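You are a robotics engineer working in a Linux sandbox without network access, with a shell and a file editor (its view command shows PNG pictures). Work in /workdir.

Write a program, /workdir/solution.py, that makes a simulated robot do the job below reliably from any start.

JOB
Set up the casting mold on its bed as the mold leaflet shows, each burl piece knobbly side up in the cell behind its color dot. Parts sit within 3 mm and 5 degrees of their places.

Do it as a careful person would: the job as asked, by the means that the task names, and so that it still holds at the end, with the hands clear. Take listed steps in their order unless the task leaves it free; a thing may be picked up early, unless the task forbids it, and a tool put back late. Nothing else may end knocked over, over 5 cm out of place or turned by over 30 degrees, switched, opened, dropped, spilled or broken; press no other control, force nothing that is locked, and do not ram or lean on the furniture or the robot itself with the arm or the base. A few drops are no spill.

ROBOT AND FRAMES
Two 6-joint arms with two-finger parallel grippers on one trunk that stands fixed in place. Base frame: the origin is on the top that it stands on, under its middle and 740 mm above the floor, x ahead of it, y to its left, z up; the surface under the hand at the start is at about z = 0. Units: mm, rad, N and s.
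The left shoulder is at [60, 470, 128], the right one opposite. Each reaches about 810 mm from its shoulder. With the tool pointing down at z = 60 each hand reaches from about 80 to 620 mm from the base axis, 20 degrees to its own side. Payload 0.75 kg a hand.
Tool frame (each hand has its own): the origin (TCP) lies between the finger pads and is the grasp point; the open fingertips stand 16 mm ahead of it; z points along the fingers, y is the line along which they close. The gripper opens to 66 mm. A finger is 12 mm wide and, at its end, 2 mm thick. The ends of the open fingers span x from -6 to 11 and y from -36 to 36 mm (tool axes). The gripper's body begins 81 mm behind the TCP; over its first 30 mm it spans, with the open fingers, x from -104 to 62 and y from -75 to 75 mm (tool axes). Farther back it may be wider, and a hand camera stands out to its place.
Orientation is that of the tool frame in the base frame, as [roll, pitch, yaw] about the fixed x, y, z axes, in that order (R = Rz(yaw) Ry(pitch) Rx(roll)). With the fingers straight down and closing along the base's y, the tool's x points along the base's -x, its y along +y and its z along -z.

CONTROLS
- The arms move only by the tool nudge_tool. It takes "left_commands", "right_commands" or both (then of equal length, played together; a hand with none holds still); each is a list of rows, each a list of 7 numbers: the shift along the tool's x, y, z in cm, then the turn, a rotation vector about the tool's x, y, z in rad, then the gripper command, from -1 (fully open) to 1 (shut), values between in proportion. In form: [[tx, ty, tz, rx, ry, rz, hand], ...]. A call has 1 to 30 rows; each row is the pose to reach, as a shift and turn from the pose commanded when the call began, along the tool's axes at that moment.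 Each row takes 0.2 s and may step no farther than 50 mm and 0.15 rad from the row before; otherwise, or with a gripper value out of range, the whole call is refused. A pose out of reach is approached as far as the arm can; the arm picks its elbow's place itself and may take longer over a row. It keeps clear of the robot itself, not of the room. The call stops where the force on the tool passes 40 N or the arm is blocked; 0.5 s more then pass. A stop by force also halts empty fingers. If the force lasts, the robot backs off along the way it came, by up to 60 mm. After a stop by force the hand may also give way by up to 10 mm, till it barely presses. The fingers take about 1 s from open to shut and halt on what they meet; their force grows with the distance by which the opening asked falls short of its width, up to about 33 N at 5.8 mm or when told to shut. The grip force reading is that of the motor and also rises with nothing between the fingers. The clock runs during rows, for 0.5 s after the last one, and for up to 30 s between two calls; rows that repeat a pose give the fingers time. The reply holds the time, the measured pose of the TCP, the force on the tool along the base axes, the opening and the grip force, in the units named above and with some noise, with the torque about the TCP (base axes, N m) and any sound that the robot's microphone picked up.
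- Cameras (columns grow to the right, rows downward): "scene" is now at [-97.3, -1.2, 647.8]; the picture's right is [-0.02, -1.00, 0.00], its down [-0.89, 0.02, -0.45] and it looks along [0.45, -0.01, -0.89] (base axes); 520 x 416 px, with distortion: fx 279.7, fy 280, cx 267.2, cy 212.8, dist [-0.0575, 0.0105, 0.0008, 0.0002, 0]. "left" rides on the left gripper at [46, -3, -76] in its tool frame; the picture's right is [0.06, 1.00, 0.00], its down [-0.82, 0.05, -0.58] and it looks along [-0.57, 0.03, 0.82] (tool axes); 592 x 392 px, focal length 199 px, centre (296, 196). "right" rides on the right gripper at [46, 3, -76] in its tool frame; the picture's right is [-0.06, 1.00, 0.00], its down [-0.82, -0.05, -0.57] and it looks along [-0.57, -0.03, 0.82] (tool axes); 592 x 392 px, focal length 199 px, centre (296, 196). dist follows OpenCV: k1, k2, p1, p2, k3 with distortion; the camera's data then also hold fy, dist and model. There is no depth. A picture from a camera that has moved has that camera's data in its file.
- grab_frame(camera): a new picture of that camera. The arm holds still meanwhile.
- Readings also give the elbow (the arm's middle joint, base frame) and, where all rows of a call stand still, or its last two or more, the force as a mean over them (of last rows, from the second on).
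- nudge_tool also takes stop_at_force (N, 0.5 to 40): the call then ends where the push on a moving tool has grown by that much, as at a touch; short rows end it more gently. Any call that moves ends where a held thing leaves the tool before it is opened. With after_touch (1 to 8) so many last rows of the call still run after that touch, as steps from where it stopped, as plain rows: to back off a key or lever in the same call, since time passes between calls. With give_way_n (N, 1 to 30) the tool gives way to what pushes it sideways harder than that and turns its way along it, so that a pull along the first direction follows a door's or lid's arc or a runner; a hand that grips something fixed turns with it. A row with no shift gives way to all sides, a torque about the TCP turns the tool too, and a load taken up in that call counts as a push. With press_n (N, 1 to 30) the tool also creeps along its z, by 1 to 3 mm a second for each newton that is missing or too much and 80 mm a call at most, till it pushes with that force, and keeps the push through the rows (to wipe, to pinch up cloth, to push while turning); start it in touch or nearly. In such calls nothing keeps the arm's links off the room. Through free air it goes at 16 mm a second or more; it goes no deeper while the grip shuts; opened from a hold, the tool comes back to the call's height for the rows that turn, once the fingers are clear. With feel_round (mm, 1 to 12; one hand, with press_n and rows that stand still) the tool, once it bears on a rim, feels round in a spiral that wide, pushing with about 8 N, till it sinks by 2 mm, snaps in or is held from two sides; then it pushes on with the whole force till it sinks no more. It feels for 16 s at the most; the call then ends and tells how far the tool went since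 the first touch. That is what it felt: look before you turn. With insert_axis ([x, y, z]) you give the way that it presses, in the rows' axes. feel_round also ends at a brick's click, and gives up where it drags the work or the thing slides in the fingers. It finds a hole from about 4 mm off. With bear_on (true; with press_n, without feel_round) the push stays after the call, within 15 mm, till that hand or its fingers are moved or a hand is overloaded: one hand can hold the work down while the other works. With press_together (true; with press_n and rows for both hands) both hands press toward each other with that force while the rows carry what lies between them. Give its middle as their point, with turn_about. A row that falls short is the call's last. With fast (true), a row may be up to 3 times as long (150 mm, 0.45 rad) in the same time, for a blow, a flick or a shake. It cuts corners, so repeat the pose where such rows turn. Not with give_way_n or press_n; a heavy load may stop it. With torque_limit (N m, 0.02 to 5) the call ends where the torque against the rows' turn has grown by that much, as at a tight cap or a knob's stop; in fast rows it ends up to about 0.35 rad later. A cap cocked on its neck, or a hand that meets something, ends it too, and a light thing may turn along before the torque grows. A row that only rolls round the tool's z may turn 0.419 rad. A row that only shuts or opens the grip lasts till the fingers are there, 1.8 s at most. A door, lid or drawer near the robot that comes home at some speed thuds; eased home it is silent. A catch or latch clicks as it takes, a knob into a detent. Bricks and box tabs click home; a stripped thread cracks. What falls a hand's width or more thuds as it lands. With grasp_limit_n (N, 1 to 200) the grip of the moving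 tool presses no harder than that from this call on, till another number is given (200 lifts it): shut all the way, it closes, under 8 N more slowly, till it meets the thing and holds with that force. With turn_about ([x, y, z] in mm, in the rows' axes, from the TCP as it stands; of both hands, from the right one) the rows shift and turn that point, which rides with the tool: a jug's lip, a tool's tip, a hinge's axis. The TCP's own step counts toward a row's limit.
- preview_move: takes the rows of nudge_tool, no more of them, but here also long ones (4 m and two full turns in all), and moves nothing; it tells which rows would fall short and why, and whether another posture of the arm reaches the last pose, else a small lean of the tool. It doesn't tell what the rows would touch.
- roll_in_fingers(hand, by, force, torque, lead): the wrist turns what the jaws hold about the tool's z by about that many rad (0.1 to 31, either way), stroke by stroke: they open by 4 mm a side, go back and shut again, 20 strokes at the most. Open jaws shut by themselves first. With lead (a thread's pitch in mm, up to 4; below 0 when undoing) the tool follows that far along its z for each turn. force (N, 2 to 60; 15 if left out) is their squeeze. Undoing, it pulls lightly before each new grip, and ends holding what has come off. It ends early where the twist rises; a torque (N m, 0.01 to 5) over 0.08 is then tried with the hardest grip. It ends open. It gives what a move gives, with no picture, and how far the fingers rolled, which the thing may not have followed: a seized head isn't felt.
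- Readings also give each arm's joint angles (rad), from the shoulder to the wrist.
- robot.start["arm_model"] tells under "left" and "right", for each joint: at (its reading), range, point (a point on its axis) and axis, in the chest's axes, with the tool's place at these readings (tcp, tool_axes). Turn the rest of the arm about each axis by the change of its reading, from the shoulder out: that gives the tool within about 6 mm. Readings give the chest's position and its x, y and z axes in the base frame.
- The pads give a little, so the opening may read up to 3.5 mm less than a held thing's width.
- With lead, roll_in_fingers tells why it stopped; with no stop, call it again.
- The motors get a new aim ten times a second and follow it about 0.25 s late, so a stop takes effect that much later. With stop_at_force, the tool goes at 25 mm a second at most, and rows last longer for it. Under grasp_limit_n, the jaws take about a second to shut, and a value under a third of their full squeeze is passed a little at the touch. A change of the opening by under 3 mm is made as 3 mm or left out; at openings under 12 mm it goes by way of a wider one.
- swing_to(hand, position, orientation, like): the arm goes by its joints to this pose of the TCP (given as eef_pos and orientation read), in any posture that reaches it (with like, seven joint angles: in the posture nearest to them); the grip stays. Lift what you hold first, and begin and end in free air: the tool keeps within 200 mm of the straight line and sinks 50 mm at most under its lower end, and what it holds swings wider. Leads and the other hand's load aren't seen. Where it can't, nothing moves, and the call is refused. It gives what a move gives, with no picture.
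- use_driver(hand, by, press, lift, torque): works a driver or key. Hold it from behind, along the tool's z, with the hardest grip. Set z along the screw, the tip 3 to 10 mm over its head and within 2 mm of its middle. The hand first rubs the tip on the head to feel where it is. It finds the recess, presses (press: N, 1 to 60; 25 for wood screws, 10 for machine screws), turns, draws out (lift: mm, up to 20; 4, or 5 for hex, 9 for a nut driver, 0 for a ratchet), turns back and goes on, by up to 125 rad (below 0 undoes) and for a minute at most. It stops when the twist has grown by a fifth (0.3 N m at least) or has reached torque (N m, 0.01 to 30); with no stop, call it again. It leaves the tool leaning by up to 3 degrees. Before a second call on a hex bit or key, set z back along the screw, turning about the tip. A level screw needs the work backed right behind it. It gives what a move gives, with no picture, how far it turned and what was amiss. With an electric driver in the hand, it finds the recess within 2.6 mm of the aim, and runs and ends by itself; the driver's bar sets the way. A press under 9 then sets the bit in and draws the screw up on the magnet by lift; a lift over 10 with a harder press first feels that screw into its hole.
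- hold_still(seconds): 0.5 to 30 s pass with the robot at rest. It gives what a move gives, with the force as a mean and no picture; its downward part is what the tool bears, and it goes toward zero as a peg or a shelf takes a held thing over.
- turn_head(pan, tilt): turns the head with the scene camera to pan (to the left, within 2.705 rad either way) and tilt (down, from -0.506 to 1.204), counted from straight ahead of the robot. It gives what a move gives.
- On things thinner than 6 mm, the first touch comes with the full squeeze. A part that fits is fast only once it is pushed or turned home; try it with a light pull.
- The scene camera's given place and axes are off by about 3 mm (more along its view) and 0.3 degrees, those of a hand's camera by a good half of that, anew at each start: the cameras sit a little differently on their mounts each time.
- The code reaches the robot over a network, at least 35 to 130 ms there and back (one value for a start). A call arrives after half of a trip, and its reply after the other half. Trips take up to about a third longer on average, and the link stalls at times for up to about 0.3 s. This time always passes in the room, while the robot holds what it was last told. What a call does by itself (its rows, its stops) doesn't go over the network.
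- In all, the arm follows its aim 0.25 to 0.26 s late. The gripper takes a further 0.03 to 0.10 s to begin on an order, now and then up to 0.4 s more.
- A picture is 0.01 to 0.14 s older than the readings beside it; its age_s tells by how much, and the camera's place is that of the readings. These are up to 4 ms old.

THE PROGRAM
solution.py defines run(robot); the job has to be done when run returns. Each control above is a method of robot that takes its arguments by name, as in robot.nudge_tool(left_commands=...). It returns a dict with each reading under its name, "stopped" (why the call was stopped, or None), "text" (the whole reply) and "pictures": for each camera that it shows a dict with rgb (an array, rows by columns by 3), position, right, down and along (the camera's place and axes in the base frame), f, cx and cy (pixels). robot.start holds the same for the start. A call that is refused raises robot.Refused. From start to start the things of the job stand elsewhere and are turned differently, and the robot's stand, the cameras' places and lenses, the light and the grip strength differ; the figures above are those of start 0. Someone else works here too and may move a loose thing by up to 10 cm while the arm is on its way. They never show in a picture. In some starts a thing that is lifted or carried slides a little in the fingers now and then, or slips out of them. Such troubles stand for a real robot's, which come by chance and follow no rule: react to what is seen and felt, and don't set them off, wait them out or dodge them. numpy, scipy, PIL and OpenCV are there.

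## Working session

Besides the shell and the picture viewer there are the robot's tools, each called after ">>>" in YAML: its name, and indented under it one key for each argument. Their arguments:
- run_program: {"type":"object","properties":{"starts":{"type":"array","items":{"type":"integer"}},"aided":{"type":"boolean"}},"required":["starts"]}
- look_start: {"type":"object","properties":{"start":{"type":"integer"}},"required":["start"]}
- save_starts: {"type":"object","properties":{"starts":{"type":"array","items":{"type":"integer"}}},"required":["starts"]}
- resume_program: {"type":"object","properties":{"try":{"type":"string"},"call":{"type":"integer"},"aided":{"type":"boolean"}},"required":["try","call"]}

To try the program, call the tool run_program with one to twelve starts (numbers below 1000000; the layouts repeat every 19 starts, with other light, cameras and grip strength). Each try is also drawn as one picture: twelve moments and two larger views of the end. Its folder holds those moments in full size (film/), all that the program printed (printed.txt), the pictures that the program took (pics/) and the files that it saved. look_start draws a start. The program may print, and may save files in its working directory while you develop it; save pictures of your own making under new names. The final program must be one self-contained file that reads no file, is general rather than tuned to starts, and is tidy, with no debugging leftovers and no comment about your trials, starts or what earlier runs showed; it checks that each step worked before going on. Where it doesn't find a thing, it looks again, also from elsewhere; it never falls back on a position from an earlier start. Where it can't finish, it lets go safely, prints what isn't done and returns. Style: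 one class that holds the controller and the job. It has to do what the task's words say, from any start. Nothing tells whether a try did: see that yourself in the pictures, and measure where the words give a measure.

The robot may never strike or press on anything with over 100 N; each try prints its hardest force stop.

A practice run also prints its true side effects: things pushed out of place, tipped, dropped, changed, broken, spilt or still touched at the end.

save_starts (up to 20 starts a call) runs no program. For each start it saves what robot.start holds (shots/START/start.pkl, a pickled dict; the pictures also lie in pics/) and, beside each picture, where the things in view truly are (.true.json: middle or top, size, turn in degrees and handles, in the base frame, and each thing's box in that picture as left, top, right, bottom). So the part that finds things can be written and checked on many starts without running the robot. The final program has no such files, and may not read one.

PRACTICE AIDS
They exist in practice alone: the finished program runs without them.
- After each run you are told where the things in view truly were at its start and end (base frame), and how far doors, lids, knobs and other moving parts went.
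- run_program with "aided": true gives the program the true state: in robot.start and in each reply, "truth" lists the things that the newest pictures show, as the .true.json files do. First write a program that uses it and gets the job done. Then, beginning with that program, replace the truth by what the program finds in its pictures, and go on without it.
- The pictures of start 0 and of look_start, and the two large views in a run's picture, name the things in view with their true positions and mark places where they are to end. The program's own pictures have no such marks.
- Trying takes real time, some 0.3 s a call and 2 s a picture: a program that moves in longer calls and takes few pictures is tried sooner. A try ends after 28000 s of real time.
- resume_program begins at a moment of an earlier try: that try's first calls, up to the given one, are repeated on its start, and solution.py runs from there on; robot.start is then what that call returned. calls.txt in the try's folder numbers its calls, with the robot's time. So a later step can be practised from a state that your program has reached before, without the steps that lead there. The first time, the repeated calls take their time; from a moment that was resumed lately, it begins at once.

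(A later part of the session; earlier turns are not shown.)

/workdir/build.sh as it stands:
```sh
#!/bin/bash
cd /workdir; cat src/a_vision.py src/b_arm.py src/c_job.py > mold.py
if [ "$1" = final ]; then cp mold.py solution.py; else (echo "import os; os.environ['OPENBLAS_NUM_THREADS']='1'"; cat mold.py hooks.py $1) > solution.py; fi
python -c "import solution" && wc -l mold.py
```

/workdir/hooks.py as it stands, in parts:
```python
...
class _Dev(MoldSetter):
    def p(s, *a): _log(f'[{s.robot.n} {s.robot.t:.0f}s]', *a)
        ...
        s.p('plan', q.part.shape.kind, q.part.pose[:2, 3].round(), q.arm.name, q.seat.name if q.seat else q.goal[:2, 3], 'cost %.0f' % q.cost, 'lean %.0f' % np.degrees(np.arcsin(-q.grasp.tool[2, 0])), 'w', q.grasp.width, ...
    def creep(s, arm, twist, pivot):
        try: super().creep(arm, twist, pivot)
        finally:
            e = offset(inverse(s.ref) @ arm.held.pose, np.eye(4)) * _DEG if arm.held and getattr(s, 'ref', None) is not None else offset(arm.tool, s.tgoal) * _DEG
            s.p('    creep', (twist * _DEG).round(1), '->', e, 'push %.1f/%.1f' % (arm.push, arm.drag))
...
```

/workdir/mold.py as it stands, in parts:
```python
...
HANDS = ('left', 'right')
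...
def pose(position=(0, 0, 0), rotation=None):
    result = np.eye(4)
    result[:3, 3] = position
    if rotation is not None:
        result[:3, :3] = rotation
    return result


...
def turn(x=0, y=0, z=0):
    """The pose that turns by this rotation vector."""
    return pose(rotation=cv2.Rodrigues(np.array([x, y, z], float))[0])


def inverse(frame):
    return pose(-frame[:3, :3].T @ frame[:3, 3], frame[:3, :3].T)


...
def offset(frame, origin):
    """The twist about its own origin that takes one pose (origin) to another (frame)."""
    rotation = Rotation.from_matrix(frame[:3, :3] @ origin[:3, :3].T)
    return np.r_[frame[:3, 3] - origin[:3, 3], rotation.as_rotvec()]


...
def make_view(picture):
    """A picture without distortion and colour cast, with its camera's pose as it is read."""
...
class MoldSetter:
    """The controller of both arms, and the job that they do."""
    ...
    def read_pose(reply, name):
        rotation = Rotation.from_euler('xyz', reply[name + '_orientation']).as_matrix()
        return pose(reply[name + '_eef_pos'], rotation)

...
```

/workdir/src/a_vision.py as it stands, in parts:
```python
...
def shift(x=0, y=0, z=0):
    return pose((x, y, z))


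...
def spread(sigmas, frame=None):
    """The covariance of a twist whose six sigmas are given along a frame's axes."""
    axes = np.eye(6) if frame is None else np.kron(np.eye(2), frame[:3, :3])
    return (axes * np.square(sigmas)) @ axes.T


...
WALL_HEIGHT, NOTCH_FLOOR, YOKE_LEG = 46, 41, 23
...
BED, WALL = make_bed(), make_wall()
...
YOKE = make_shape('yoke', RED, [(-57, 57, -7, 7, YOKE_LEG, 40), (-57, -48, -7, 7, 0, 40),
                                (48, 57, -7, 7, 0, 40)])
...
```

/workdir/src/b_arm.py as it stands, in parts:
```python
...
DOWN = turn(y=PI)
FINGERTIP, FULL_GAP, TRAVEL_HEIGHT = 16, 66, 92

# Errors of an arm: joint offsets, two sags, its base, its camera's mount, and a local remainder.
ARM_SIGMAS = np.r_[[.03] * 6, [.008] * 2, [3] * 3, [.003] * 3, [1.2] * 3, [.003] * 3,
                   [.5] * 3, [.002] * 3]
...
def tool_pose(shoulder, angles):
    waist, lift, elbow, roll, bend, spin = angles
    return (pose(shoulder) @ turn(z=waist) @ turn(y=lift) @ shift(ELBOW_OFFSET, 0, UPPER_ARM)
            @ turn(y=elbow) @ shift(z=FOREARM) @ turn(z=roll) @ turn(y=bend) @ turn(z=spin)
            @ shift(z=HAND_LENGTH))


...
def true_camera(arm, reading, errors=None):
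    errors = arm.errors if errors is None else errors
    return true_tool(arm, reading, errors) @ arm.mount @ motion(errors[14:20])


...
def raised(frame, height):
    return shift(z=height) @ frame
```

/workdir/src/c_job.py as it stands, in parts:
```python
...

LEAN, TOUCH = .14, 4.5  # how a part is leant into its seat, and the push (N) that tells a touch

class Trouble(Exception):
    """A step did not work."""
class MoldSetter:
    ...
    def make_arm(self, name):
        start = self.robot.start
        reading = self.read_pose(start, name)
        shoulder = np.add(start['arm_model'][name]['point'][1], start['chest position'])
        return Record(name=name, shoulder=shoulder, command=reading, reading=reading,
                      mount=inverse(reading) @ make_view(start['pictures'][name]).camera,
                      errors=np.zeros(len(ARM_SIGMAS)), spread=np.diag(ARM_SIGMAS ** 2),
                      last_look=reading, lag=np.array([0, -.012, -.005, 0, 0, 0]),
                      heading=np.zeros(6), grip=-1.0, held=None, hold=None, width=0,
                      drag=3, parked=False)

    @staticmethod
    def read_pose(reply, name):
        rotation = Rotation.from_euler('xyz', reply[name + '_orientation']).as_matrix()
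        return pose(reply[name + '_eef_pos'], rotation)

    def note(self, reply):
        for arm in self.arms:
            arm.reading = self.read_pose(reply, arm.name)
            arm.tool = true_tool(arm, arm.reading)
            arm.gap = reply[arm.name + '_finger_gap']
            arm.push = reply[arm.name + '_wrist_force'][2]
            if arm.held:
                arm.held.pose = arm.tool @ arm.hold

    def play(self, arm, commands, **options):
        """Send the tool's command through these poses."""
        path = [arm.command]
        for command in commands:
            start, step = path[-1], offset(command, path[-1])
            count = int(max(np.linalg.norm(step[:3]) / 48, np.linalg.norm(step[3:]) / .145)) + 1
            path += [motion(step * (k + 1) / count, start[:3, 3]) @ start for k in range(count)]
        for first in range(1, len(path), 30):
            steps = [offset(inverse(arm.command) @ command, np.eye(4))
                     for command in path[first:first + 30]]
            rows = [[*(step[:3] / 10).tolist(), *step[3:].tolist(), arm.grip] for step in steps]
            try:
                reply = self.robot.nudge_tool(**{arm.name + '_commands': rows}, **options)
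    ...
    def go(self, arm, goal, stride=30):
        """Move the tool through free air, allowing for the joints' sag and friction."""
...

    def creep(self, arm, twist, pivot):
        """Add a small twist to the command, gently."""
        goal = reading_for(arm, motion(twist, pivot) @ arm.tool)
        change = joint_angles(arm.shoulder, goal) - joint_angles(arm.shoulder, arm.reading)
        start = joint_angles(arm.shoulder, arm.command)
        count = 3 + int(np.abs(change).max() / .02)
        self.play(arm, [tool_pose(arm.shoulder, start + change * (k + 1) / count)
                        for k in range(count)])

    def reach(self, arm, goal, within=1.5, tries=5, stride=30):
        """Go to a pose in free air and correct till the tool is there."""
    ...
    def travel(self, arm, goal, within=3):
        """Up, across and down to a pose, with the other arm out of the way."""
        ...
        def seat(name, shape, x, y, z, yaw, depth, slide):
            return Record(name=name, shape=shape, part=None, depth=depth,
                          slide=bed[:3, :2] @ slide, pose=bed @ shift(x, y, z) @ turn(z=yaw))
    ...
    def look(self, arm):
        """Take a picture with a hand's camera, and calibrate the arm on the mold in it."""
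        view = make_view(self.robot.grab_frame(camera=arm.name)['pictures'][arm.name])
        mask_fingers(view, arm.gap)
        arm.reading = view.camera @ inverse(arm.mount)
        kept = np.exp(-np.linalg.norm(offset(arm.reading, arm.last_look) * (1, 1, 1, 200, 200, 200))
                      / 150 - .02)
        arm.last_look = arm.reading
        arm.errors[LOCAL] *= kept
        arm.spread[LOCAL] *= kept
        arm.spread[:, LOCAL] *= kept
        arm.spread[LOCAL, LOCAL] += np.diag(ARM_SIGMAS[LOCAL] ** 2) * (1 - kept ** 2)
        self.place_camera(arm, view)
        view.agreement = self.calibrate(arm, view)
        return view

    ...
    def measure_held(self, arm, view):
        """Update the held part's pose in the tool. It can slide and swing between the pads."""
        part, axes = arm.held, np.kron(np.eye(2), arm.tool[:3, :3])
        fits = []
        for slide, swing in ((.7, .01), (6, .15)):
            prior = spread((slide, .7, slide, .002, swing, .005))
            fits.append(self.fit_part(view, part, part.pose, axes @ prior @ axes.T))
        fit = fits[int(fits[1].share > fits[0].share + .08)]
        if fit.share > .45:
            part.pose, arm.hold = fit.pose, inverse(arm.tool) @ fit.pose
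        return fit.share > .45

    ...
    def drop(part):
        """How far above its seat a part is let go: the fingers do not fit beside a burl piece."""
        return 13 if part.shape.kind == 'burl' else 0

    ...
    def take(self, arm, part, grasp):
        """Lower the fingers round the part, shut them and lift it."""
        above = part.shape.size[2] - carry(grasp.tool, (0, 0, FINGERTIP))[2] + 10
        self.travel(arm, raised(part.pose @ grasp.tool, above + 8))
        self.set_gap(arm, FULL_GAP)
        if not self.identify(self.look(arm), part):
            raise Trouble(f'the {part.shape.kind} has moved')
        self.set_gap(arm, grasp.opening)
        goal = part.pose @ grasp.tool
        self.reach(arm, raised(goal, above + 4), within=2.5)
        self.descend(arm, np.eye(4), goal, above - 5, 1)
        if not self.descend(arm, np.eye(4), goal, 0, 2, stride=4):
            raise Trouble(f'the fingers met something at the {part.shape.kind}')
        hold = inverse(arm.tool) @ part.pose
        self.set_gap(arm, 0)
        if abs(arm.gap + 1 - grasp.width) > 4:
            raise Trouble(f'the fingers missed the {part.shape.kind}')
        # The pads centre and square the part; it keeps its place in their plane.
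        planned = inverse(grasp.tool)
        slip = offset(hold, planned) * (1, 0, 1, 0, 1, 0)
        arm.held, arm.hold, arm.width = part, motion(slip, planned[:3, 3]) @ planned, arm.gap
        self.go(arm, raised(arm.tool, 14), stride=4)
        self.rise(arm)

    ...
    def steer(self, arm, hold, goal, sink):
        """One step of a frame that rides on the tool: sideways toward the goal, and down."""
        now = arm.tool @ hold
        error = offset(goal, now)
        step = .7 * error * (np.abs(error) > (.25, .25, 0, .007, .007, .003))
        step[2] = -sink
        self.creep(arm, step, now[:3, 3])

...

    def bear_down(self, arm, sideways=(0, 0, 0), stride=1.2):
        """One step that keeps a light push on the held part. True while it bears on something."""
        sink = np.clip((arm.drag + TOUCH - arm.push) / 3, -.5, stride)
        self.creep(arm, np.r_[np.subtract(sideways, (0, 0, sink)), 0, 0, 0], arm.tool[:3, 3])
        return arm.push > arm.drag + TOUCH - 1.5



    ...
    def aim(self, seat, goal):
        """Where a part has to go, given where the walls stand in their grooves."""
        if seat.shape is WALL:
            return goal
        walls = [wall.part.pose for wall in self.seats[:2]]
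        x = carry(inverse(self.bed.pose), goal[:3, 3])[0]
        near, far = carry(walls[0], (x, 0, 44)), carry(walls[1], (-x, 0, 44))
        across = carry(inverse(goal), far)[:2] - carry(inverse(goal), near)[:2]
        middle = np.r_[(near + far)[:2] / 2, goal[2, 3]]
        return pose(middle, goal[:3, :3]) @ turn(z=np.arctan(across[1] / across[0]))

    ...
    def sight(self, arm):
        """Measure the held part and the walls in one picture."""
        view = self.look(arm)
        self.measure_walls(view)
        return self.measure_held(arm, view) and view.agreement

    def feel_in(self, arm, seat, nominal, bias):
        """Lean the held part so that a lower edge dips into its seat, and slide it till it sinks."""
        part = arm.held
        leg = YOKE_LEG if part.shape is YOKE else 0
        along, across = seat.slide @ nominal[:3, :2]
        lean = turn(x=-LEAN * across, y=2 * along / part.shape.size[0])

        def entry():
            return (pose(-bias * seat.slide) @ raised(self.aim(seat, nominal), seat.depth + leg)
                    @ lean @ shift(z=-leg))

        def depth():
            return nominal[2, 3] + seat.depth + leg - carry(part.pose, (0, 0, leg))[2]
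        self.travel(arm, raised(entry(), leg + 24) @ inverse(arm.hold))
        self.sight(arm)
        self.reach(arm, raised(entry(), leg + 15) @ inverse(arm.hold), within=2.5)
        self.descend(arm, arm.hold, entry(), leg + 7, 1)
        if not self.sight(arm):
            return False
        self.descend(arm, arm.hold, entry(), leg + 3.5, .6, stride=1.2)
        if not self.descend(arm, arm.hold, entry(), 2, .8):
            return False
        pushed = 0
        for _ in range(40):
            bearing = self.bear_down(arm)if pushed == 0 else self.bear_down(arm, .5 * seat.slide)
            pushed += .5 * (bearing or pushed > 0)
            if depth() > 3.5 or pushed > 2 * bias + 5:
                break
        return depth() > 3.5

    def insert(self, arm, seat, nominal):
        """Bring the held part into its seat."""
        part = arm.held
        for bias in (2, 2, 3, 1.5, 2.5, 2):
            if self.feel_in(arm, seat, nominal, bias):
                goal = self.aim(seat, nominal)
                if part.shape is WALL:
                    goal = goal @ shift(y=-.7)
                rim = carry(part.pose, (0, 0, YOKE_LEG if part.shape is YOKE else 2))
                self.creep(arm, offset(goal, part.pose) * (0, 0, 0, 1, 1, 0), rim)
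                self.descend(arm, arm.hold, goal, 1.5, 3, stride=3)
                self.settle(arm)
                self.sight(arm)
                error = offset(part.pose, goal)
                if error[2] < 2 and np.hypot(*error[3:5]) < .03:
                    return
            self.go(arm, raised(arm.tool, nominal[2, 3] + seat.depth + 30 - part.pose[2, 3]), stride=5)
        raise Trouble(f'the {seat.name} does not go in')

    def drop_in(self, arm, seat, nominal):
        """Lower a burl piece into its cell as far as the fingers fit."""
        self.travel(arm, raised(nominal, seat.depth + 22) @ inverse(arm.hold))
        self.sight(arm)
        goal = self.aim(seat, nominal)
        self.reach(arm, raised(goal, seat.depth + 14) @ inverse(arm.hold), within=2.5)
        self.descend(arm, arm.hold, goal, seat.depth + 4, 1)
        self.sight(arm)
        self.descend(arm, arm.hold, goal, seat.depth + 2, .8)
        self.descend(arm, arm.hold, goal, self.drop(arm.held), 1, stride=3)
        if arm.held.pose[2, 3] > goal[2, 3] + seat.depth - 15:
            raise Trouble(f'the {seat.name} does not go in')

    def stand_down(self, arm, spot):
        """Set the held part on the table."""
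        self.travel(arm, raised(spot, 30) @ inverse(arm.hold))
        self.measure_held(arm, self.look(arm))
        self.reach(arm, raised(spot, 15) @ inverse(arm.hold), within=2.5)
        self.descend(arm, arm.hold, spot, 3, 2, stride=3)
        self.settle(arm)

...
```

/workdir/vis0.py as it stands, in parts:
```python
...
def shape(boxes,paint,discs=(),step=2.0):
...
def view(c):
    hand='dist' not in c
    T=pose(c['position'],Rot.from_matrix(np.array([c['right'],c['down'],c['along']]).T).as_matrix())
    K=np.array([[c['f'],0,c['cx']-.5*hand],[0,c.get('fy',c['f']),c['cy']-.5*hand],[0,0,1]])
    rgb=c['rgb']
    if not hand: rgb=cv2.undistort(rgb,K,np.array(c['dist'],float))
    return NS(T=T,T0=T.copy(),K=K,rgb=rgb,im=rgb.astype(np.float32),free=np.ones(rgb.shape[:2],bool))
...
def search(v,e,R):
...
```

```bash
cd /workdir && grep -v "^\[[0-9]* [0-9]*s\]   cal" runs/012_start4/dbg.txt | cut -c1-170 | head -95
```

```text
[4 8s] survey [253.2   -5.12] [('wall', ([134, 67, 23], 1)), ('wall', ([252, 211, 23], 1)), ('divider', ([96, -61, 24], 1)), ('divider', ([98, -104, 24], 1)), ('divider',
[35 54s] plan wall [252. 211.] left near wall cost 8 lean 10 w 12.0 0.1s
[38 59s]   ident wall True ['136/178', '181/191'] [   1.53    0.02    0.2     1.11   -0.33 -179.85] z 0.2 up [-0.7  0.2 57.3]
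[38 59s] plan wall [253. 211.] left near wall cost 8 lean 10 w 12.0 0.1s
[42 68s]   ident wall True ['162/177'] [-0.4   1.29  0.27  0.36 -0.01 -0.08] z 0.5 up [-0.71 -0.16 57.3 ]
[44 70s]    descend (np.float64(31.0), 1) {}
[45 72s]     creep [-0.7 -0.6 -2.   0.  -0.  -0. ] -> [ 0.26 -0.22 37.5  -0.02 -0.06  0.08] push 2.1/3.0
[46 73s]     creep [-0.2  0.  -2.   0.   0.  -0. ] -> [-0.1   0.59 35.41 -0.01 -0.06  0.16] push 3.1/2.6
[47 74s]     creep [ 0.  -0.4 -2.   0.   0.  -0. ] -> [-0.06 -0.07 33.12 -0.   -0.07  0.11] push 4.2/2.8
[48 75s]     creep [ 0.  0. -2.  0.  0. -0.] -> [-0.54 -0.15 31.43  0.   -0.07  0.12] push 2.8/3.4
[48 75s]    descend (0, 2) {'stride': 4}
[49 76s]     creep [ 0.4  0.  -4.  -0.   0.  -0. ] -> [ 0.35 -0.6  26.55  0.01 -0.09  0.16] push 3.4/3.1
[50 77s]     creep [-0.2  0.4 -4.  -0.   0.  -0. ] -> [-0.4   0.35 22.45  0.16 -0.2   0.2 ] push 2.9/3.2
[51 79s]     creep [ 0.3 -0.2 -4.  -0.   0.  -0.1] -> [ 0.11 -1.23 18.42  0.01 -0.03 -0.44] push 3.8/3.1
[52 80s]     creep [-0.   0.9 -4.  -0.   0.   0.3] -> [-1.13  0.01 14.72  0.02 -0.04 -0.41] push 2.9/3.4
[53 81s]     creep [ 0.8 -0.  -4.  -0.   0.   0.3] -> [-0.64 -0.05 10.55  0.03  0.06  0.11] push 1.4/3.2
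[54 82s]     creep [ 0.5  0.  -4.  -0.  -0.  -0. ] -> [-0.29 -0.12  7.06  0.16  0.07  0.19] push 4.5/2.5
[55 83s]     creep [ 0.2  0.  -4.  -0.  -0.  -0.1] -> [ 0.88 -0.19  3.59  0.16  0.05  0.21] push 4.5/3.3
[56 84s]     creep [-0.6  0.  -3.6 -0.  -0.  -0.1] -> [ 0.94  0.07 -0.31  0.31 -0.06  0.31] push 3.0/3.8
[62 93s]   held ['113/118', '113/118'] change [-0.11 -0.64  0.09  0.   -0.08  0.3 ]
[63 94s]    descend (7, 1) {}
[64 96s]     creep [ 1.   0.2 -2.   0.  -0.   0.1] -> [-1.42  0.33 19.92  7.8   0.65 -0.19] push 1.5/3.5
[65 97s]     creep [ 1.2  0.4 -2.   0.  -0.   0.1] -> [-1.72  0.66 17.44  7.81  0.64 -0.29] push 1.6/2.7
[66 98s]     creep [ 0.9  0.2 -2.   0.  -0.   0.2] -> [-1.02  2.17 15.67  7.75  0.48 -0.16] push 1.7/2.2
[67 99s]     creep [-0.   0.7 -2.   0.  -0.   0. ] -> [-2.34  1.57 13.07  7.69  0.5  -0.03] push 2.1/2.0
[68 99s]   held ['102/108', '102/108'] change [ 0.1  -0.07 -0.09  0.    0.01 -0.01]
[68 99s]    descend (3.5, 0.6) {'stride': 1.2}
[69 100s]     creep [-0.9  0.2 -1.2  0.  -0.   0. ] -> [-3.15  1.15 11.58  7.65  0.56 -0.03] push 2.1/2.1
[70 102s]     creep [ 0.6 -0.8 -1.2  0.  -0.   0. ] -> [-3.36  1.1   9.67  7.55  0.75  0.06] push 1.8/2.1
[71 103s]     creep [ 0.6 -1.  -0.5 -0.  -0.3 -0. ] -> [-3.47  1.79  7.78  7.67  0.74 -0.03] push 0.4/2.0
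[72 104s]     creep [ 0. -1. -0. -0. -0.  0.] -> [-3.67  1.55  6.97  7.62  0.91 -0.05] push -0.4/1.3
[73 105s]     creep [ 0.3 -1.2 -0.  -0.  -0.3  0. ] -> [-2.85  3.1   7.34  8.18  0.94 -0.03] push 0.2/0.6
[74 106s]     creep [-0.8 -0.6 -0.  -0.   0.   0. ] -> [-1.86  3.21  7.14  8.18  0.96  0.08] push -0.8/0.6
[75 108s]     creep [-0.8  0.  -0.  -0.   0.  -0. ] -> [-1.36  2.21  7.23  8.18  0.96  0.08] push 0.8/0.6
[76 109s]     creep [-0.   0.4 -0.  -0.   0.  -0. ] -> [-1.26  2.21  7.13  8.18  0.96  0.08] push 0.9/0.6
[77 110s]     creep [-0.   0.5 -0.  -0.   0.  -0. ] -> [-1.25  2.11  7.14  8.18  0.95 -0.04] push 0.2/0.6
[78 111s]     creep [-0.   0.5 -0.  -0.   0.   0. ] -> [-1.15  2.11  7.04  8.18  0.95 -0.04] push 1.2/0.6
[79 112s]     creep [-0.   0.6 -0.  -0.   0.   0. ] -> [-1.17  2.11  7.03  8.18  0.96  0.08] push 1.2/0.6
[80 113s]     creep [-0.   0.6 -0.  -0.   0.  -0. ] -> [-0.8   2.06  6.74  8.23  0.84  0.04] push 3.5/0.6
[81 115s]     creep [-0.   0.8 -0.  -0.   0.  -0. ] -> [-0.78  1.97  6.35  8.23  0.8   0.16] push 2.3/0.6
[82 116s]     creep [ 0.   0.9 -0.  -0.   0.  -0. ] -> [-1.29  1.88  5.55  8.23  0.8   0.17] push 1.6/0.6
[83 117s]     creep [ 0.   0.5 -0.  -0.   0.  -0.1] -> [-1.58  1.55  5.25  8.35  0.77 -0.03] push 1.2/1.0
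[84 118s]     creep [ 0.3  0.3 -0.  -0.   0.   0. ] -> [-1.37  1.49  5.15  8.41  0.75 -0.2 ] push 1.7/1.0
[85 119s]     creep [ 0.4  0.4 -0.  -0.   0.   0.1] -> [-1.37  1.39  5.15  8.41  0.76 -0.2 ] push 0.7/1.0
[86 120s]     creep [ 0.4  0.4 -0.  -0.   0.   0.1] -> [-1.4   1.29  5.26  8.4   0.64 -0.18] push 3.1/1.0
[87 122s]     creep [ 0.5  0.4 -0.   0.   0.   0.1] -> [-1.33  1.3   5.27  8.4   0.53 -0.17] push 1.0/1.0
[88 123s]     creep [ 0.5  0.5 -0.   0.   0.   0.1] -> [-1.32  1.24  5.37  8.46  0.51 -0.27] push 0.5/1.0
[89 124s]     creep [ 0.5  0.5 -0.   0.   0.3  0.2] -> [-1.3   1.24  5.47  8.45  0.47 -0.15] push -0.3/1.0
[90 125s]     creep [ 0.5  0.5 -0.   0.   0.3  0. ] -> [-1.32  0.73  5.62  7.94  0.29 -0.44] push -4.3/1.0
[91 126s]     creep [ 0.9  0.5 -0.   0.  -0.   0.3] -> [-1.42  0.56  5.92  7.83  0.3  -0.35] push -2.3/1.0
[92 128s]     creep [ 1.   0.4 -0.   0.  -0.   0.3] -> [-1.55  0.68  5.92  7.71  0.37 -0.26] push -3.4/1.0
[93 129s]     creep [ 0.9  0.3 -0.   0.  -0.   0.2] -> [-1.72  1.1   5.82  7.7   0.3   0.15] push -1.2/1.0
[94 130s]     creep [ 0.6  0.2 -0.   0.  -0.  -0. ] -> [-1.72  1.2   5.92  7.7   0.29  0.15] push -0.2/1.0
[95 131s]     creep [ 0.6  0.2 -0.   0.  -0.  -0. ] -> [-1.82  1.16  5.92  7.65  0.3   0.2 ] push -0.9/1.0
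[96 132s]     creep [ 0.6  0.  -0.   0.  -0.  -0.1] -> [-1.75  1.17  6.03  7.64  0.19  0.21] push -2.1/1.0
[97 133s]     creep [ 0.6  0.  -0.   0.3 -0.  -0.1] -> [-1.75  1.3   6.14  7.53  0.2   0.31] push -3.7/1.0
[98 134s]     creep [ 0.5  0.  -0.   0.3 -0.3 -0.2] -> [-1.86  1.79  6.61  7.69  0.33  0.55] push -2.3/1.0
[99 136s]     creep [ 0.   0.  -0.   0.  -0.  -0.4] -> [-1.9   2.05  7.    7.81  0.39  0.56] push -2.8/1.0
[100 137s]     creep [-0.   0.  -0.   0.  -0.  -0.4] -> [-2.    1.64  7.    7.82  0.41  0.21] push -2.0/1.0
[100 137s]    descend (2, 0.8) {}
[101 138s]     creep [ 0.   0.  -1.2  0.   0.   0. ] -> [-2.    1.64  7.    7.82  0.41  0.21] push 0.5/1.0
[102 139s]     creep [ 0.   0.  -1.2  0.   0.   0. ] -> [-2.07  1.73  6.99  7.82  0.52  0.19] push -0.9/1.0
[103 140s]     creep [ 0.   0.  -1.2  0.   0.   0. ] -> [-2.02  1.74  6.8   7.82  0.45  0.09] push 4.5/1.0
[104 142s]     creep [-0.5 -0.5 -0.3  0.   0.   0. ] -> [-1.99  1.75  6.8   7.82  0.4   0.1 ] push 3.3/1.0
[105 143s]     creep [-0.5 -0.5 -0.7  0.   0.   0. ] -> [-2.02  1.84  6.8   7.82  0.45  0.09] push 3.1/1.0
[106 144s]     creep [-0.5 -0.5 -0.8  0.   0.   0. ] -> [-1.92  1.84  6.7   7.82  0.45  0.09] push 4.0/1.0
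[107 145s]     creep [-0.5 -0.5 -0.5  0.   0.   0. ] -> [-1.92  1.94  6.6   7.82  0.45  0.09] push 4.1/1.0
[108 146s]     creep [-0.5 -0.5 -0.5  0.   0.   0. ] -> [-1.85  2.12  6.49  7.93  0.46  0.22] push 4.6/1.0
[109 147s]     creep [-0.5 -0.5 -0.3  0.   0.   0. ] -> [-1.35  2.03  5.99  7.93  0.47  0.22] push 4.4/1.0
[110 148s]     creep [-0.5 -0.5 -0.4  0.   0.   0. ] -> [-1.31  1.92  5.49  7.94  0.57  0.15] push 4.1/1.0
[111 150s]     creep [-0.5 -0.5 -0.5  0.   0.   0. ] -> [-1.52  2.02  5.29  7.94  0.57  0.16] push 6.6/1.0
[112 151s]     creep [-0.5 -0.5  0.4  0.   0.   0. ] -> [-1.52  2.02  5.29  7.94  0.57  0.16] push 5.3/1.0
[113 152s]     creep [-0.5 -0.5 -0.1  0.   0.   0. ] -> [-1.42  2.02  5.29  7.94  0.57  0.16] push 5.7/1.0
[114 153s]     creep [-0.5 -0.5  0.1  0.   0.   0. ] -> [-1.08  2.25  5.38  8.    0.68  0.09] push 5.8/1.0
[115 154s]     creep [-0.5 -0.5  0.1  0.   0.   0. ] -> [-0.88  2.25  5.28  8.    0.68  0.09] push 5.5/1.0
[116 156s]     creep [-0.5 -0.5 -0.   0.   0.   0. ] -> [-0.78  2.35  5.28  8.    0.68  0.09] push 5.9/1.0
[117 157s]     creep [-0.5 -0.5  0.1  0.   0.   0. ] -> [-0.7   2.39  5.27  8.05  0.69  0.21] push 5.8/1.0
[118 158s]     creep [-0.5 -0.5  0.1  0.   0.   0. ] -> [-0.26  2.48  5.46  8.06  0.81  0.2 ] push 4.5/1.0
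[119 159s]     creep [-0.5 -0.5 -0.3  0.   0.   0. ] -> [-0.38  2.46  5.34  8.06  0.99  0.29] push 6.8/1.0
[120 160s]     creep [-0.5 -0.5  0.4  0.   0.   0. ] -> [-0.38  2.46  5.34  8.06  0.99  0.29] push 6.1/1.0
[121 161s]     creep [-0.5 -0.5  0.2  0.   0.   0. ] -> [-0.38  2.46  5.44  8.06  0.99  0.29] push 7.4/1.0
[121 161s] FEEL near wall 2 False
[124 164s]   held ['106/113', '106/113'] change [-0.51 -0.21 -0.2  -0.   -1.18 -0.03]
[125 165s]    descend (7, 1) {}
[126 166s]     creep [-0.6  0.  -2.   0.4  0.   0. ] -> [-2.13  2.74 22.04  8.13  0.3   0.1 ] push 2.7/1.0
[127 168s]     creep [-0.5 -0.  -2.   0.   0.  -0. ] -> [-2.04  2.57 19.95  8.14  0.3   0.11] push 1.4/1.7
[128 169s]     creep [-0.4 -0.  -2.   0.   0.  -0. ] -> [-2.29  1.99 17.75  8.14  0.36  0.12] push 2.2/1.6
[129 170s]     creep [ 0.  -0.2 -2.   0.   0.  -0. ] -> [-2.    2.01 15.76  8.15  0.36  0.13] push 2.6/1.8
[130 171s]     creep [-0.  0. -2.  0.  0. -0.] -> [-2.18  2.01 14.17  8.26  0.31  0.16] push 2.8/2.1
[131 172s]     creep [-0.  -0.  -1.5  0.   0.  -0. ] -> [-1.89  1.94 12.17  8.27  0.31  0.17] push 1.9/2.4
[132 172s]   held ['95/102', '98/105'] change [ 0.01 -0.01 -0.1  -0.   -0.01 -0.03]
[132 172s]    descend (3.5, 0.6) {'stride': 1.2}
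[133 174s]     creep [-1.1  0.5 -1.2  0.   0.  -0. ] -> [-2.3   1.43 10.38  8.26  0.41  0.2 ] push 2.0/2.2
[134 175s]     creep [ 0.4 -0.2 -1.2  0.   0.  -0.1] -> [-2.4   1.33 10.08  8.26  0.41  0.2 ] push 1.4/2.1
[135 176s]     creep [ 0.5 -0.3 -0.9  0.   0.  -0.1] -> [-3.22  0.35  7.37  8.01  0.83 -0.27] push -0.7/2.1
```

```bash
cd /workdir && grep -E "cal|FEEL|held|RECOVER|TEXT" runs/012_start4/dbg.txt | cut -c1-200 | sed -n 10,60p; sed -n '/^\[132/,/^\[170/p' runs/012_start4/dbg.txt | cut -c1-150
```

```text
[35 54s]   cal left True 511/605 [ 0.04  0.    0.05 -0.07  0.05 -0.08]
[38 59s]   cal left False 0/0 [0. 0. 0. 0. 0. 0.]
[42 68s]   cal left True 323/358 [ 0.44  0.47 -0.56 -0.01 -0.03  0.06]
[62 93s]   cal left True 177/208 [ 0.04 -0.32  0.02 -0.04  0.06 -0.02]
[62 93s]   held ['113/118', '113/118'] change [-0.11 -0.64  0.09  0.   -0.08  0.3 ]
[68 99s]   cal left True 162/184 [ 0.05  0.01 -0.03  0.    0.02  0.01]
[68 99s]   held ['102/108', '102/108'] change [ 0.1  -0.07 -0.09  0.    0.01 -0.01]
[121 161s] FEEL near wall 2 False
[124 164s]   cal left True 178/207 [ 0.02 -0.01 -0.05 -0.    0.03  0.  ]
[124 164s]   held ['106/113', '106/113'] change [-0.51 -0.21 -0.2  -0.   -1.18 -0.03]
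[132 172s]   cal left True 154/180 [ 0.11  0.08  0.06  0.01 -0.   -0.  ]
[132 172s]   held ['95/102', '98/105'] change [ 0.01 -0.01 -0.1  -0.   -0.01 -0.03]
[171 218s] FEEL near wall 2 False
[174 221s]   cal left True 177/205 [-0.12  0.06  0.09  0.01  0.   -0.  ]
[174 221s]   held ['107/114', '105/113'] change [-0.63  0.02  0.    0.01 -1.43  0.18]
[181 227s]   cal left True 156/177 [ 0.25  0.   -0.06  0.   -0.   -0.  ]
[181 227s]   held ['97/104', '97/103'] change [ 0.62 -0.01 -0.3  -0.   -0.15 -0.05]
[223 277s] FEEL near wall 3 False
[226 280s]   cal left True 178/205 [-0.07  0.08 -0.08  0.    0.03  0.01]
[226 280s]   held ['107/113', '107/112'] change [-1.4  -0.   -0.1   0.   -2.05  0.18]
[236 290s]   cal left True 160/181 [-0.07 -0.13  0.24  0.   -0.02 -0.  ]
[236 290s]   held ['99/104', '99/104'] change [-0.01 -0.    0.1  -0.   -0.12 -0.1 ]
[264 323s] FEEL near wall 1.5 False
[267 326s]   cal left True 177/205 [ 0.05 -0.07 -0.28 -0.01  0.02  0.01]
[267 326s]   held ['105/114', '106/115'] change [-0.83 -0.02  0.01  0.   -1.79  0.07]
[275 334s]   cal left True 160/178 [-0.03 -0.27  0.03  0.   -0.   -0.01]
[275 334s]   held ['97/104', '97/104'] change [-0.03 -0.01  0.12 -0.   -0.08 -0.08]
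[312 377s] FEEL near wall 2.5 False
[315 380s]   cal left True 178/203 [ 0.14  0.14  0.03  0.01 -0.02 -0.  ]
[315 380s]   held ['107/119', '108/119'] change [-0.62 -0.04 -0.26  0.   -1.44  0.07]
[323 388s]   cal left True 163/179 [-0.15 -0.    0.04 -0.01  0.   -0.01]
[323 388s]   held ['99/108', '99/108'] change [-0.02  0.05  0.07 -0.   -0.12 -0.1 ]
[356 427s] FEEL near wall 2 False
[357 429s] RECOVER Trouble('the near wall does not go in')
[365 445s]   cal right True 128/223 [-0.67 -0.17 -0.19  0.02  0.04 -0.03]
[365 445s] RECOVER Trouble('the wall is not where it was seen')
[371 458s]   cal right True 126/220 [-0.09 -0.1  -0.05 -0.02 -0.   -0.01]
[371 458s] RECOVER Trouble('the wall is not where it was seen')
[132 172s]   cal left True 154/180 [ 0.11  0.08  0.06  0.01 -0.   -0.  ]
[132 172s]   held ['95/102', '98/105'] change [ 0.01 -0.01 -0.1  -0.   -0.01 -0.03]
[132 172s]    descend (3.5, 0.6) {'stride': 1.2}
[133 174s]     creep [-1.1  0.5 -1.2  0.   0.  -0. ] -> [-2.3   1.43 10.38  8.26  0.41  0.2 ] push 2.0/2.2
[134 175s]     creep [ 0.4 -0.2 -1.2  0.   0.  -0.1] -> [-2.4   1.33 10.08  8.26  0.41  0.2 ] push 1.4/2.1
[135 176s]     creep [ 0.5 -0.3 -0.9  0.   0.  -0.1] -> [-3.22  0.35  7.37  8.01  0.83 -0.27] push -0.7/2.1
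[136 177s]     creep [ 1.2 -0.9 -0.  -0.  -0.   0.2] -> [-2.91  0.56  6.68  8.02  0.82 -0.38] push -0.1/1.0
[137 178s]     creep [ 1.  -0.6 -0.  -0.  -0.   0.3] -> [-1.91  1.24  6.67  8.12  0.79 -0.08] push 0.9/1.0
[138 180s]     creep [ 0.5  0.  -0.  -0.   0.   0. ] -> [-1.71  1.34  6.67  8.12  0.79 -0.08] push 0.1/1.0
[139 181s]     creep [ 0.5  0.2 -0.  -0.   0.   0. ] -> [-1.61  1.44  6.67  8.12  0.79 -0.08] push 0.5/1.0
[140 182s]     creep [ 0.4  0.3 -0.  -0.   0.   0. ] -> [-1.61  1.54  6.67  8.12  0.79 -0.08] push 0.4/1.0
[141 183s]     creep [ 0.3  0.3 -0.  -0.   0.   0. ] -> [-1.5   1.64  6.67  8.12  0.79 -0.08] push 1.0/1.0
[142 184s]     creep [ 0.3  0.3 -0.  -0.   0.   0. ] -> [-1.4   1.64  6.67  8.12  0.79 -0.08] push 0.9/1.0
[143 185s]     creep [ 0.3  0.4 -0.  -0.   0.   0. ] -> [-1.4   1.74  6.67  8.12  0.79 -0.08] push 1.4/1.0
[144 187s]     creep [ 0.2  0.4 -0.  -0.   0.   0. ] -> [-1.4   1.74  6.58  8.12  0.78 -0.14] push -0.6/1.0
[145 188s]     creep [ 0.2  0.4 -0.  -0.   0.   0. ] -> [-1.4   1.94  6.68  8.12  0.78 -0.14] push 2.6/1.0
[146 189s]     creep [ 0.   0.4 -0.  -0.   0.   0. ] -> [-1.5   1.94  6.58  8.12  0.78 -0.14] push 0.9/1.0
[146 189s]    descend (2, 0.8) {}
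[147 190s]     creep [ 0.   0.  -1.2  0.   0.   0. ] -> [-1.24  2.22  6.48  8.23  0.66 -0.11] push 3.0/1.0
[148 191s]     creep [ 0.   0.  -0.8  0.   0.   0. ] -> [-0.86  2.39  6.5   8.17  0.55 -0.11] push 3.1/1.0
[149 192s]     creep [ 0.   0.  -0.8  0.   0.   0. ] -> [-0.86  2.5   6.4   8.17  0.55 -0.11] push 3.8/1.0
[150 194s]     creep [ 0.   0.  -0.6  0.   0.   0. ] -> [-0.86  2.5   6.3   8.17  0.55 -0.11] push 3.5/1.0
[151 195s]     creep [ 0.   0.  -0.7  0.   0.   0. ] -> [-0.69  3.41  6.21  8.17  0.43 -0.09] push 3.8/1.0
[152 196s]     creep [ 0.   0.  -0.6  0.   0.   0. ] -> [-0.55  3.45  5.92  8.22  0.37 -0.13] push 3.8/1.0
[153 197s]     creep [ 0.   0.  -0.6  0.   0.   0. ] -> [-0.47  3.49  5.71  8.28  0.37 -0.07] push 7.0/1.0
[154 198s]     creep [-0.5 -0.5  0.5  0.   0.   0. ] -> [-0.4   3.5   5.72  8.27  0.26 -0.05] push 4.8/1.0
[155 199s]     creep [-0.5 -0.5 -0.2  0.   0.   0. ] -> [-0.4   3.5   5.72  8.27  0.26 -0.05] push 5.4/1.0
[156 201s]     creep [-0.5 -0.5 -0.   0.   0.   0. ] -> [-0.3   3.5   5.72  8.27  0.26 -0.05] push 4.4/1.0
[157 202s]     creep [-0.5 -0.5 -0.4  0.   0.   0. ] -> [-0.37  3.49  5.71  8.28  0.37 -0.07] push 6.5/1.0
[158 203s]     creep [-0.5 -0.5  0.3  0.   0.   0. ] -> [-0.27  3.49  5.71  8.28  0.37 -0.07] push 3.7/1.0
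[159 204s]     creep [-0.5 -0.5 -0.6  0.   0.   0. ] -> [-0.18  3.49  5.61  8.27  0.38  0.05] push 4.2/1.0
[160 205s]     creep [-0.5 -0.5 -0.4  0.   0.   0. ] -> [-0.09  3.46  5.6   8.39  0.38  0.06] push 5.6/1.0
[161 206s]     creep [-0.5 -0.5  0.   0.   0.   0. ] -> [-0.09  3.46  5.6   8.39  0.38  0.06] push 5.6/1.0
[162 208s]     creep [-0.5 -0.5  0.   0.   0.   0. ] -> [-0.12  3.46  5.6   8.39  0.44  0.05] push 5.1/1.0
[163 209s]     creep [-0.5 -0.5 -0.1  0.   0.   0. ] -> [-0.12  3.46  5.6   8.39  0.44  0.05] push 6.4/1.0
[164 210s]     creep [-0.5 -0.5  0.3  0.   0.   0. ] -> [-0.22  3.46  5.57  8.29  0.79  0.05] push 6.8/1.0
[165 211s]     creep [-0.5 -0.5  0.4  0.   0.   0. ] -> [-0.23  3.46  5.57  8.29  0.8   0.17] push 6.5/1.0
[166 212s]     creep [-0.5 -0.5  0.3  0.   0.   0. ] -> [-0.25  3.53  5.56  8.4   0.8   0.18] push 6.0/1.0
[167 213s]     creep [-0.5 -0.5  0.2  0.   0.   0. ] -> [-0.35  3.52  5.55  8.4   0.97  0.16] push 5.0/1.0
[168 215s]     creep [-0.5 -0.5 -0.2  0.   0.   0. ] -> [-0.35  3.52  5.55  8.4   0.97  0.16] push 7.7/1.0
[169 216s]     creep [-0.5 -0.5  0.5  0.   0.   0. ] -> [-0.29  3.52  5.54  8.41  1.04  0.21] push 5.4/1.0
[170 217s]     creep [-0.5 -0.5 -0.   0.   0.   0. ] -> [-0.29  3.52  5.54  8.41  1.04  0.21] push 5.9/1.0
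```

```bash
cd /workdir && cat > t20.py <<'EOF'
import sys, pickle, numpy as np
from mold import *
np.set_printoptions(precision=2, suppress=True, linewidth=200)
for run in sys.argv[1:]:
    start, log = pickle.load(open(f'runs/{run}/log.pkl','rb'))
    m0 = {h: inverse(MoldSetter.read_pose(start,h)) @ make_view(start['pictures'][h]).camera for h in HANDS}
    print(run, {h: m0[h][:3,3] for h in HANDS})
    last = start; n=0
    for i,(name,kw,r) in enumerate(log):
        if name=='grab_frame' and kw['camera'] in HANDS:
            h=kw['camera']; m = inverse(MoldSetter.read_pose(last,h)) @ make_view(r['pictures'][h]).camera
            n+=1
            if n<18: print(i+1,h, offset(m,m0[h])*[1,1,1,57.3,57.3,57.3], r['pictures'][h].get('age_s'))
        elif 'left_eef_pos' in r: last=r
EOF
python t20.py 012_start4
```

```text
012_start4 {'left': array([ 46.02,  -3.71, -76.46]), 'right': array([ 46.18,   1.47, -76.21])}
7 right [-0.42  0.28  0.18  0.    0.09  0.06] 0.014
10 right [ 1.47  0.51 -0.13  0.18  0.05  0.02] 0.04
13 right [-0.52  0.36 -0.15  0.03  0.13  0.04] 0.033
16 right [-0.88  0.94  0.07  0.02  0.08  0.03] 0.03
19 right [-0.08  0.09  0.25  0.04  0.08 -0.02] 0.016
23 left [-0.33  0.22 -0.04  0.04  0.08 -0.02] 0.037
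26 left [-0.9   0.93  0.24 -0.03  0.07 -0.04] 0.027
29 left [-0.42  0.44 -0.2   0.04  0.1  -0.05] 0.03
32 left [ 0.57 -0.28  0.18  0.09  0.14 -0.05] 0.016
35 left [-0.35 -0.04  0.16  0.    0.05  0.02] 0.046
38 left [ 1.47  0.65  0.23  0.09  0.09 -0.06] 0.019
42 left [-0.37  1.41  0.44 -0.04  0.1   0.01] 0.042
62 left [-0.49  1.71  0.51  0.06 -0.03  0.12] 0.034
68 left [-0.71  1.87  0.14  0.02  0.09  0.04] 0.024
124 left [-0.78  1.71  0.35  0.    0.07 -0.02] 0.044
132 left [-0.5   1.87  0.31  0.03  0.1   0.05] 0.044
174 left [-0.36  1.49  0.35 -0.03  0.08  0.06] 0.015
```

```bash
cd /workdir && cat > t21.py <<'EOF'
import sys, pickle, numpy as np
from mold import *
from scipy.optimize import least_squares
np.set_printoptions(precision=2, suppress=True, linewidth=200)
for run in sys.argv[1:]:
    start, log = pickle.load(open(f'runs/{run}/log.pkl','rb'))[-2:] if 1 else 0
    for h in HANDS:
        data=[(MoldSetter.read_pose(start,h), make_view(start['pictures'][h]).camera)]; last=start
        for name,kw,r in log:
            if name=='grab_frame' and kw['camera']==h: data.append((MoldSetter.read_pose(last,h), make_view(r['pictures'][h]).camera))
            elif 'left_eef_pos' in r: last=r
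        m0=inverse(data[0][0])@data[0][1]
        def M(p): return pose(m0[:3,3]+p[:3], turn(*p[3:6])[:3,:3]@m0[:3,:3])
        def res(p):
            out=[]
            for R,C in data:
                c=R@M(p); c=pose(c[:3,3]+p[6:9], turn(*p[9:12])[:3,:3]@c[:3,:3]); out.append(offset(C,c)*[1,1,1,200,200,200])
            return np.r_[np.ravel(out), p[8]*.1, p[11]*20]
        f=least_squares(res,np.zeros(12)); r=f.fun[:-2].reshape(-1,6)
        print(run,h,len(data),'mount',M(f.x)[:3,3],Rotation.from_matrix(M(f.x)[:3,:3]).as_rotvec()*57.296,'e',f.x[6:9],f.x[9:]*57.3,'rms',r.std(0)*[1,1,1,.286,.286,.286])
EOF
python t21.py 012_start4 010_start4 010_start1
```

```text
012_start4 left 20 mount [ 46.41  -2.73 -76.  ] [-28.08 -26.45  83.63] e [ 0.6  -0.92  0.36] [-0.01 -0.05 -0.08] rms [0.15 0.19 0.17 0.04 0.03 0.05]
012_start4 right 8 mount [ 46.42   2.79 -76.78] [-26.9  -28.53  90.04] e [ 0.53 -1.14 -0.66] [ 0.02 -0.01 -0.22] rms [0.15 0.26 0.16 0.02 0.05 0.03]
010_start4 left 33 mount [ 46.4   -2.76 -76.15] [-28.06 -26.49  83.68] e [ 0.62 -0.9   0.24] [-0.   -0.04  0.  ] rms [0.17 0.15 0.25 0.04 0.03 0.05]
010_start4 right 17 mount [ 46.41   2.83 -76.17] [-26.89 -28.49  90.1 ] e [ 0.45 -1.21  0.  ] [-0.   -0.02 -0.18] rms [0.18 0.17 0.24 0.05 0.04 0.04]
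010_start1 left 20 mount [ 46.39  -2.74 -75.83] [-28.1  -26.44  83.62] e [-0.81  0.25  0.45] [ 0.06 -0.04  0.05] rms [0.15 0.17 0.42 0.05 0.05 0.05]
010_start1 right 19 mount [ 46.47   2.83 -75.88] [-26.93 -28.46  89.99] e [-0.82  0.56  0.2 ] [ 0.07 -0.06 -0.18] rms [0.16 0.11 0.2  0.05 0.03 0.05]
```

```bash
cd /workdir
cat > edit.py <<'EOF'
import re
class Src:
    def __init__(s, path): s.path = path; s.t = open(path).read()
    def method(s, name, new):
        m = re.search(r'(    @staticmethod\n)?    def %s\(.*?(?=\n    (@staticmethod|def |# -----)|\n\ndef run)' % name, s.t, re.S)
        assert m, name
        body = new.strip('\n')
        s.t = s.t[:m.start()] + (body + '\n' if body else '') + s.t[m.end() + (0 if body else 1):]
    def func(s, name, new):
        m = re.search(r'^def %s\(.*?(?=\n\n\n|\Z)' % name, s.t, re.S | re.M)
        assert m, name
        s.t = s.t[:m.start()] + new.strip('\n') + s.t[m.end():]
    def sub(s, old, new):
        assert s.t.count(old) == 1, (s.t.count(old), old)
        s.t = s.t.replace(old, new)
    def save(s): open(s.path, 'w').write(s.t)
EOF
python - <<'EOF'
import numpy as np
from scipy.spatial.transform import Rotation as R
L=R.from_rotvec(np.radians([-28.08,-26.46,83.64])).as_matrix()
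print(L.T.round(4)); Rr=np.diag([1,-1,1])@L@np.diag([-1,1,1]); print(np.degrees(R.from_matrix(Rr).as_rotvec()), np.radians([-28.08,-26.46,83.64]), R.from_matrix(Rr).as_rotvec())
from edit import Src
b=Src('src/b_arm.py')
b.sub("FINGERTIP, FULL_GAP, TRAVEL_HEIGHT = 16, 66, 92\n", """FINGERTIP, FULL_GAP, TRAVEL_HEIGHT = 16, 66, 92
CAMERA_MOUNT = {'left': shift(46.4, -2.8, -76) @ turn(-.4901, -.4618, 1.4598),
                'right': shift(46.4, 2.8, -76) @ turn(-.4691, -.4980, 1.5744)}
""")
b.sub("[1.2] * 3, [.003] * 3,", "[.5] * 3, [.002] * 3,")
b.sub("@ arm.mount @", "@ CAMERA_MOUNT[arm.name] @")
b.save()
c=Src('src/c_job.py')
c.sub("                      mount=inverse(reading) @ make_view(start['pictures'][name]).camera,\n", "")
c.sub("        arm.reading = view.camera @ inverse(arm.mount)\n", "")
c.sub("LEAN, TOUCH = .14, 4.5", "LEAN, TOUCH = .17, 3.2")
c.sub("""        self.play(arm, [tool_pose(arm.shoulder, start + change * (k + 1) / count)
                        for k in range(count)])""", """        self.play(arm, [tool_pose(arm.shoulder, start + change * min((k + 1) / count, 1))
                        for k in range(count + 2)])""")
c.sub("prior = spread((slide, .7, slide, .002, swing, .005))", "prior = spread((slide, .3, slide, .001, swing, .004))")
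c.method('descend', '''
    @staticmethod
    def bears(arm):
        return arm.push > arm.drag + TOUCH

    def descend(self, arm, hold, goal, height, stride=2):
        """Steer a frame on the tool down to a height over the goal. False if it meets something."""
        for _ in range(50):
            left = offset(arm.tool @ hold, goal)[2] - height
            if left < .6:
                return True
            before = arm.tool[2, 3]
            self.steer(arm, hold, goal, min(left, stride))
            if before - arm.tool[2, 3] > .7 * stride:
                arm.drag += .3 * (arm.push - arm.drag)
            elif arm.push > arm.drag + 2 * TOUCH:
                break
        return False
''')
c.method('bear_down', '')
c.method('settle', '''
    def settle(self, arm, most=14):
        """Lower the held part by some mm at the most, till it bears on something."""
        for _ in range(most):
            if not self.bears(arm):
                self.creep(arm, (0, 0, -1, 0, 0, 0))
''')
c.sub("def creep(self, arm, twist, pivot):", "def creep(self, arm, twist, pivot=(0, 0, 0)):")
c.sub("""        self.descend(arm, np.eye(4), goal, above - 5, 1)
        if not self.descend(arm, np.eye(4), goal, 0, 2, stride=4):""", """        if not self.descend(arm, np.eye(4), goal, 0, stride=4):""")
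c.method('feel_in', '''
    def feel_in(self, arm, seat, nominal, bias):
        """Lean the held part so that a lower edge dips into its seat, and tap it along till it sinks."""
        part = arm.held
        leg = YOKE_LEG if part.shape is YOKE else 0
        along, across = seat.slide @ nominal[:3, :2]
        lean = np.array([-LEAN * across, 2 * along / part.shape.size[0], 0])

        def edge():
            return arm.hold @ shift(z=leg)

        def rim():
            return raised(self.aim(seat, nominal), seat.depth + leg)

        def entry():
            return pose(-bias * seat.slide) @ rim() @ turn(*lean)
        self.travel(arm, raised(entry(), leg + 30) @ inverse(edge()))
        self.sight(arm)
        self.reach(arm, raised(entry(), leg + 20) @ inverse(edge()), within=2.5)
        self.descend(arm, edge(), entry(), leg + 11)
        if not self.sight(arm) or not self.descend(arm, edge(), entry(), 2.5, stride=1.5):
            return False
        first = (arm.tool @ edge())[:3, 3]
        for taps in range(9):
            self.settle(arm, 9)
            if (arm.tool @ edge())[2, 3] < rim()[2, 3] - 3.2:
                break
            self.creep(arm, (0, 0, (arm.push - arm.drag) / 3 + .7, 0, 0, 0))
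            self.creep(arm, np.r_[1.3 * seat.slide, 0, 0, 0])
        else:
            return False
        moved = ((arm.tool @ edge())[:3, 3] - first) * (1, 1, 0)
        self.creep(arm, np.r_[moved - 1.3 * taps * seat.slide, 0, 0, 0] * (taps > 1))
        for share in (.6, .25, 0, 0):
            self.steer(arm, edge(), rim() @ turn(*share * lean), 0 if self.bears(arm) else 1.5)
        return True
''')
c.method('insert', '''
    def insert(self, arm, seat, nominal):
        """Bring the held part into its seat."""
        part = arm.held
        for bias in (2, 2, 3, 1.5, 2.5, 2):
            if self.feel_in(arm, seat, nominal, bias):
                goal = self.aim(seat, nominal)
                self.descend(arm, arm.hold, goal, 2, stride=3)
                self.settle(arm)
                self.sight(arm)
                error = offset(part.pose, goal)
                if error[2] < 2 and np.hypot(*error[3:5]) < .03:
                    return
            self.go(arm, raised(arm.tool, nominal[2, 3] + seat.depth + 40 - part.pose[2, 3]), stride=5)
        raise Trouble(f'the {seat.name} does not go in')
''')
c.sub("""        if seat.shape is WALL:
            return goal
""", """        if seat.shape is WALL:
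            return goal @ shift(y=-.5)
""")
c.sub("""        self.descend(arm, arm.hold, goal, seat.depth + 4, 1)
        self.sight(arm)
        self.descend(arm, arm.hold, goal, seat.depth + 2, .8)
        self.descend(arm, arm.hold, goal, self.drop(arm.held), 1, stride=3)
""", """        self.descend(arm, arm.hold, goal, seat.depth + 7)
        self.sight(arm)
        self.descend(arm, arm.hold, goal, self.drop(arm.held))
""")
c.sub("self.descend(arm, arm.hold, spot, 3, 2, stride=3)", "self.descend(arm, arm.hold, spot, 3, stride=3)")
c.save()
h=Src('hooks.py')
h.sub("def creep(s, arm, twist, pivot):\n        try: super().creep(arm, twist, pivot)", "def creep(s, arm, twist, *a):\n        try: super().creep(arm, twist, *a)")
h.save()
EOF
./build.sh
```

```text
[[ 5.950e-02  9.982e-01  1.000e-04]
 [-8.166e-01  4.870e-02 -5.751e-01]
 [-5.741e-01  3.420e-02  8.181e-01]]
[-26.88166153 -28.52747755  90.19358935] [-0.49008845 -0.46181412  1.45979339] [-0.4691735  -0.49789841  1.5741751 ]
1195 mold.py
```

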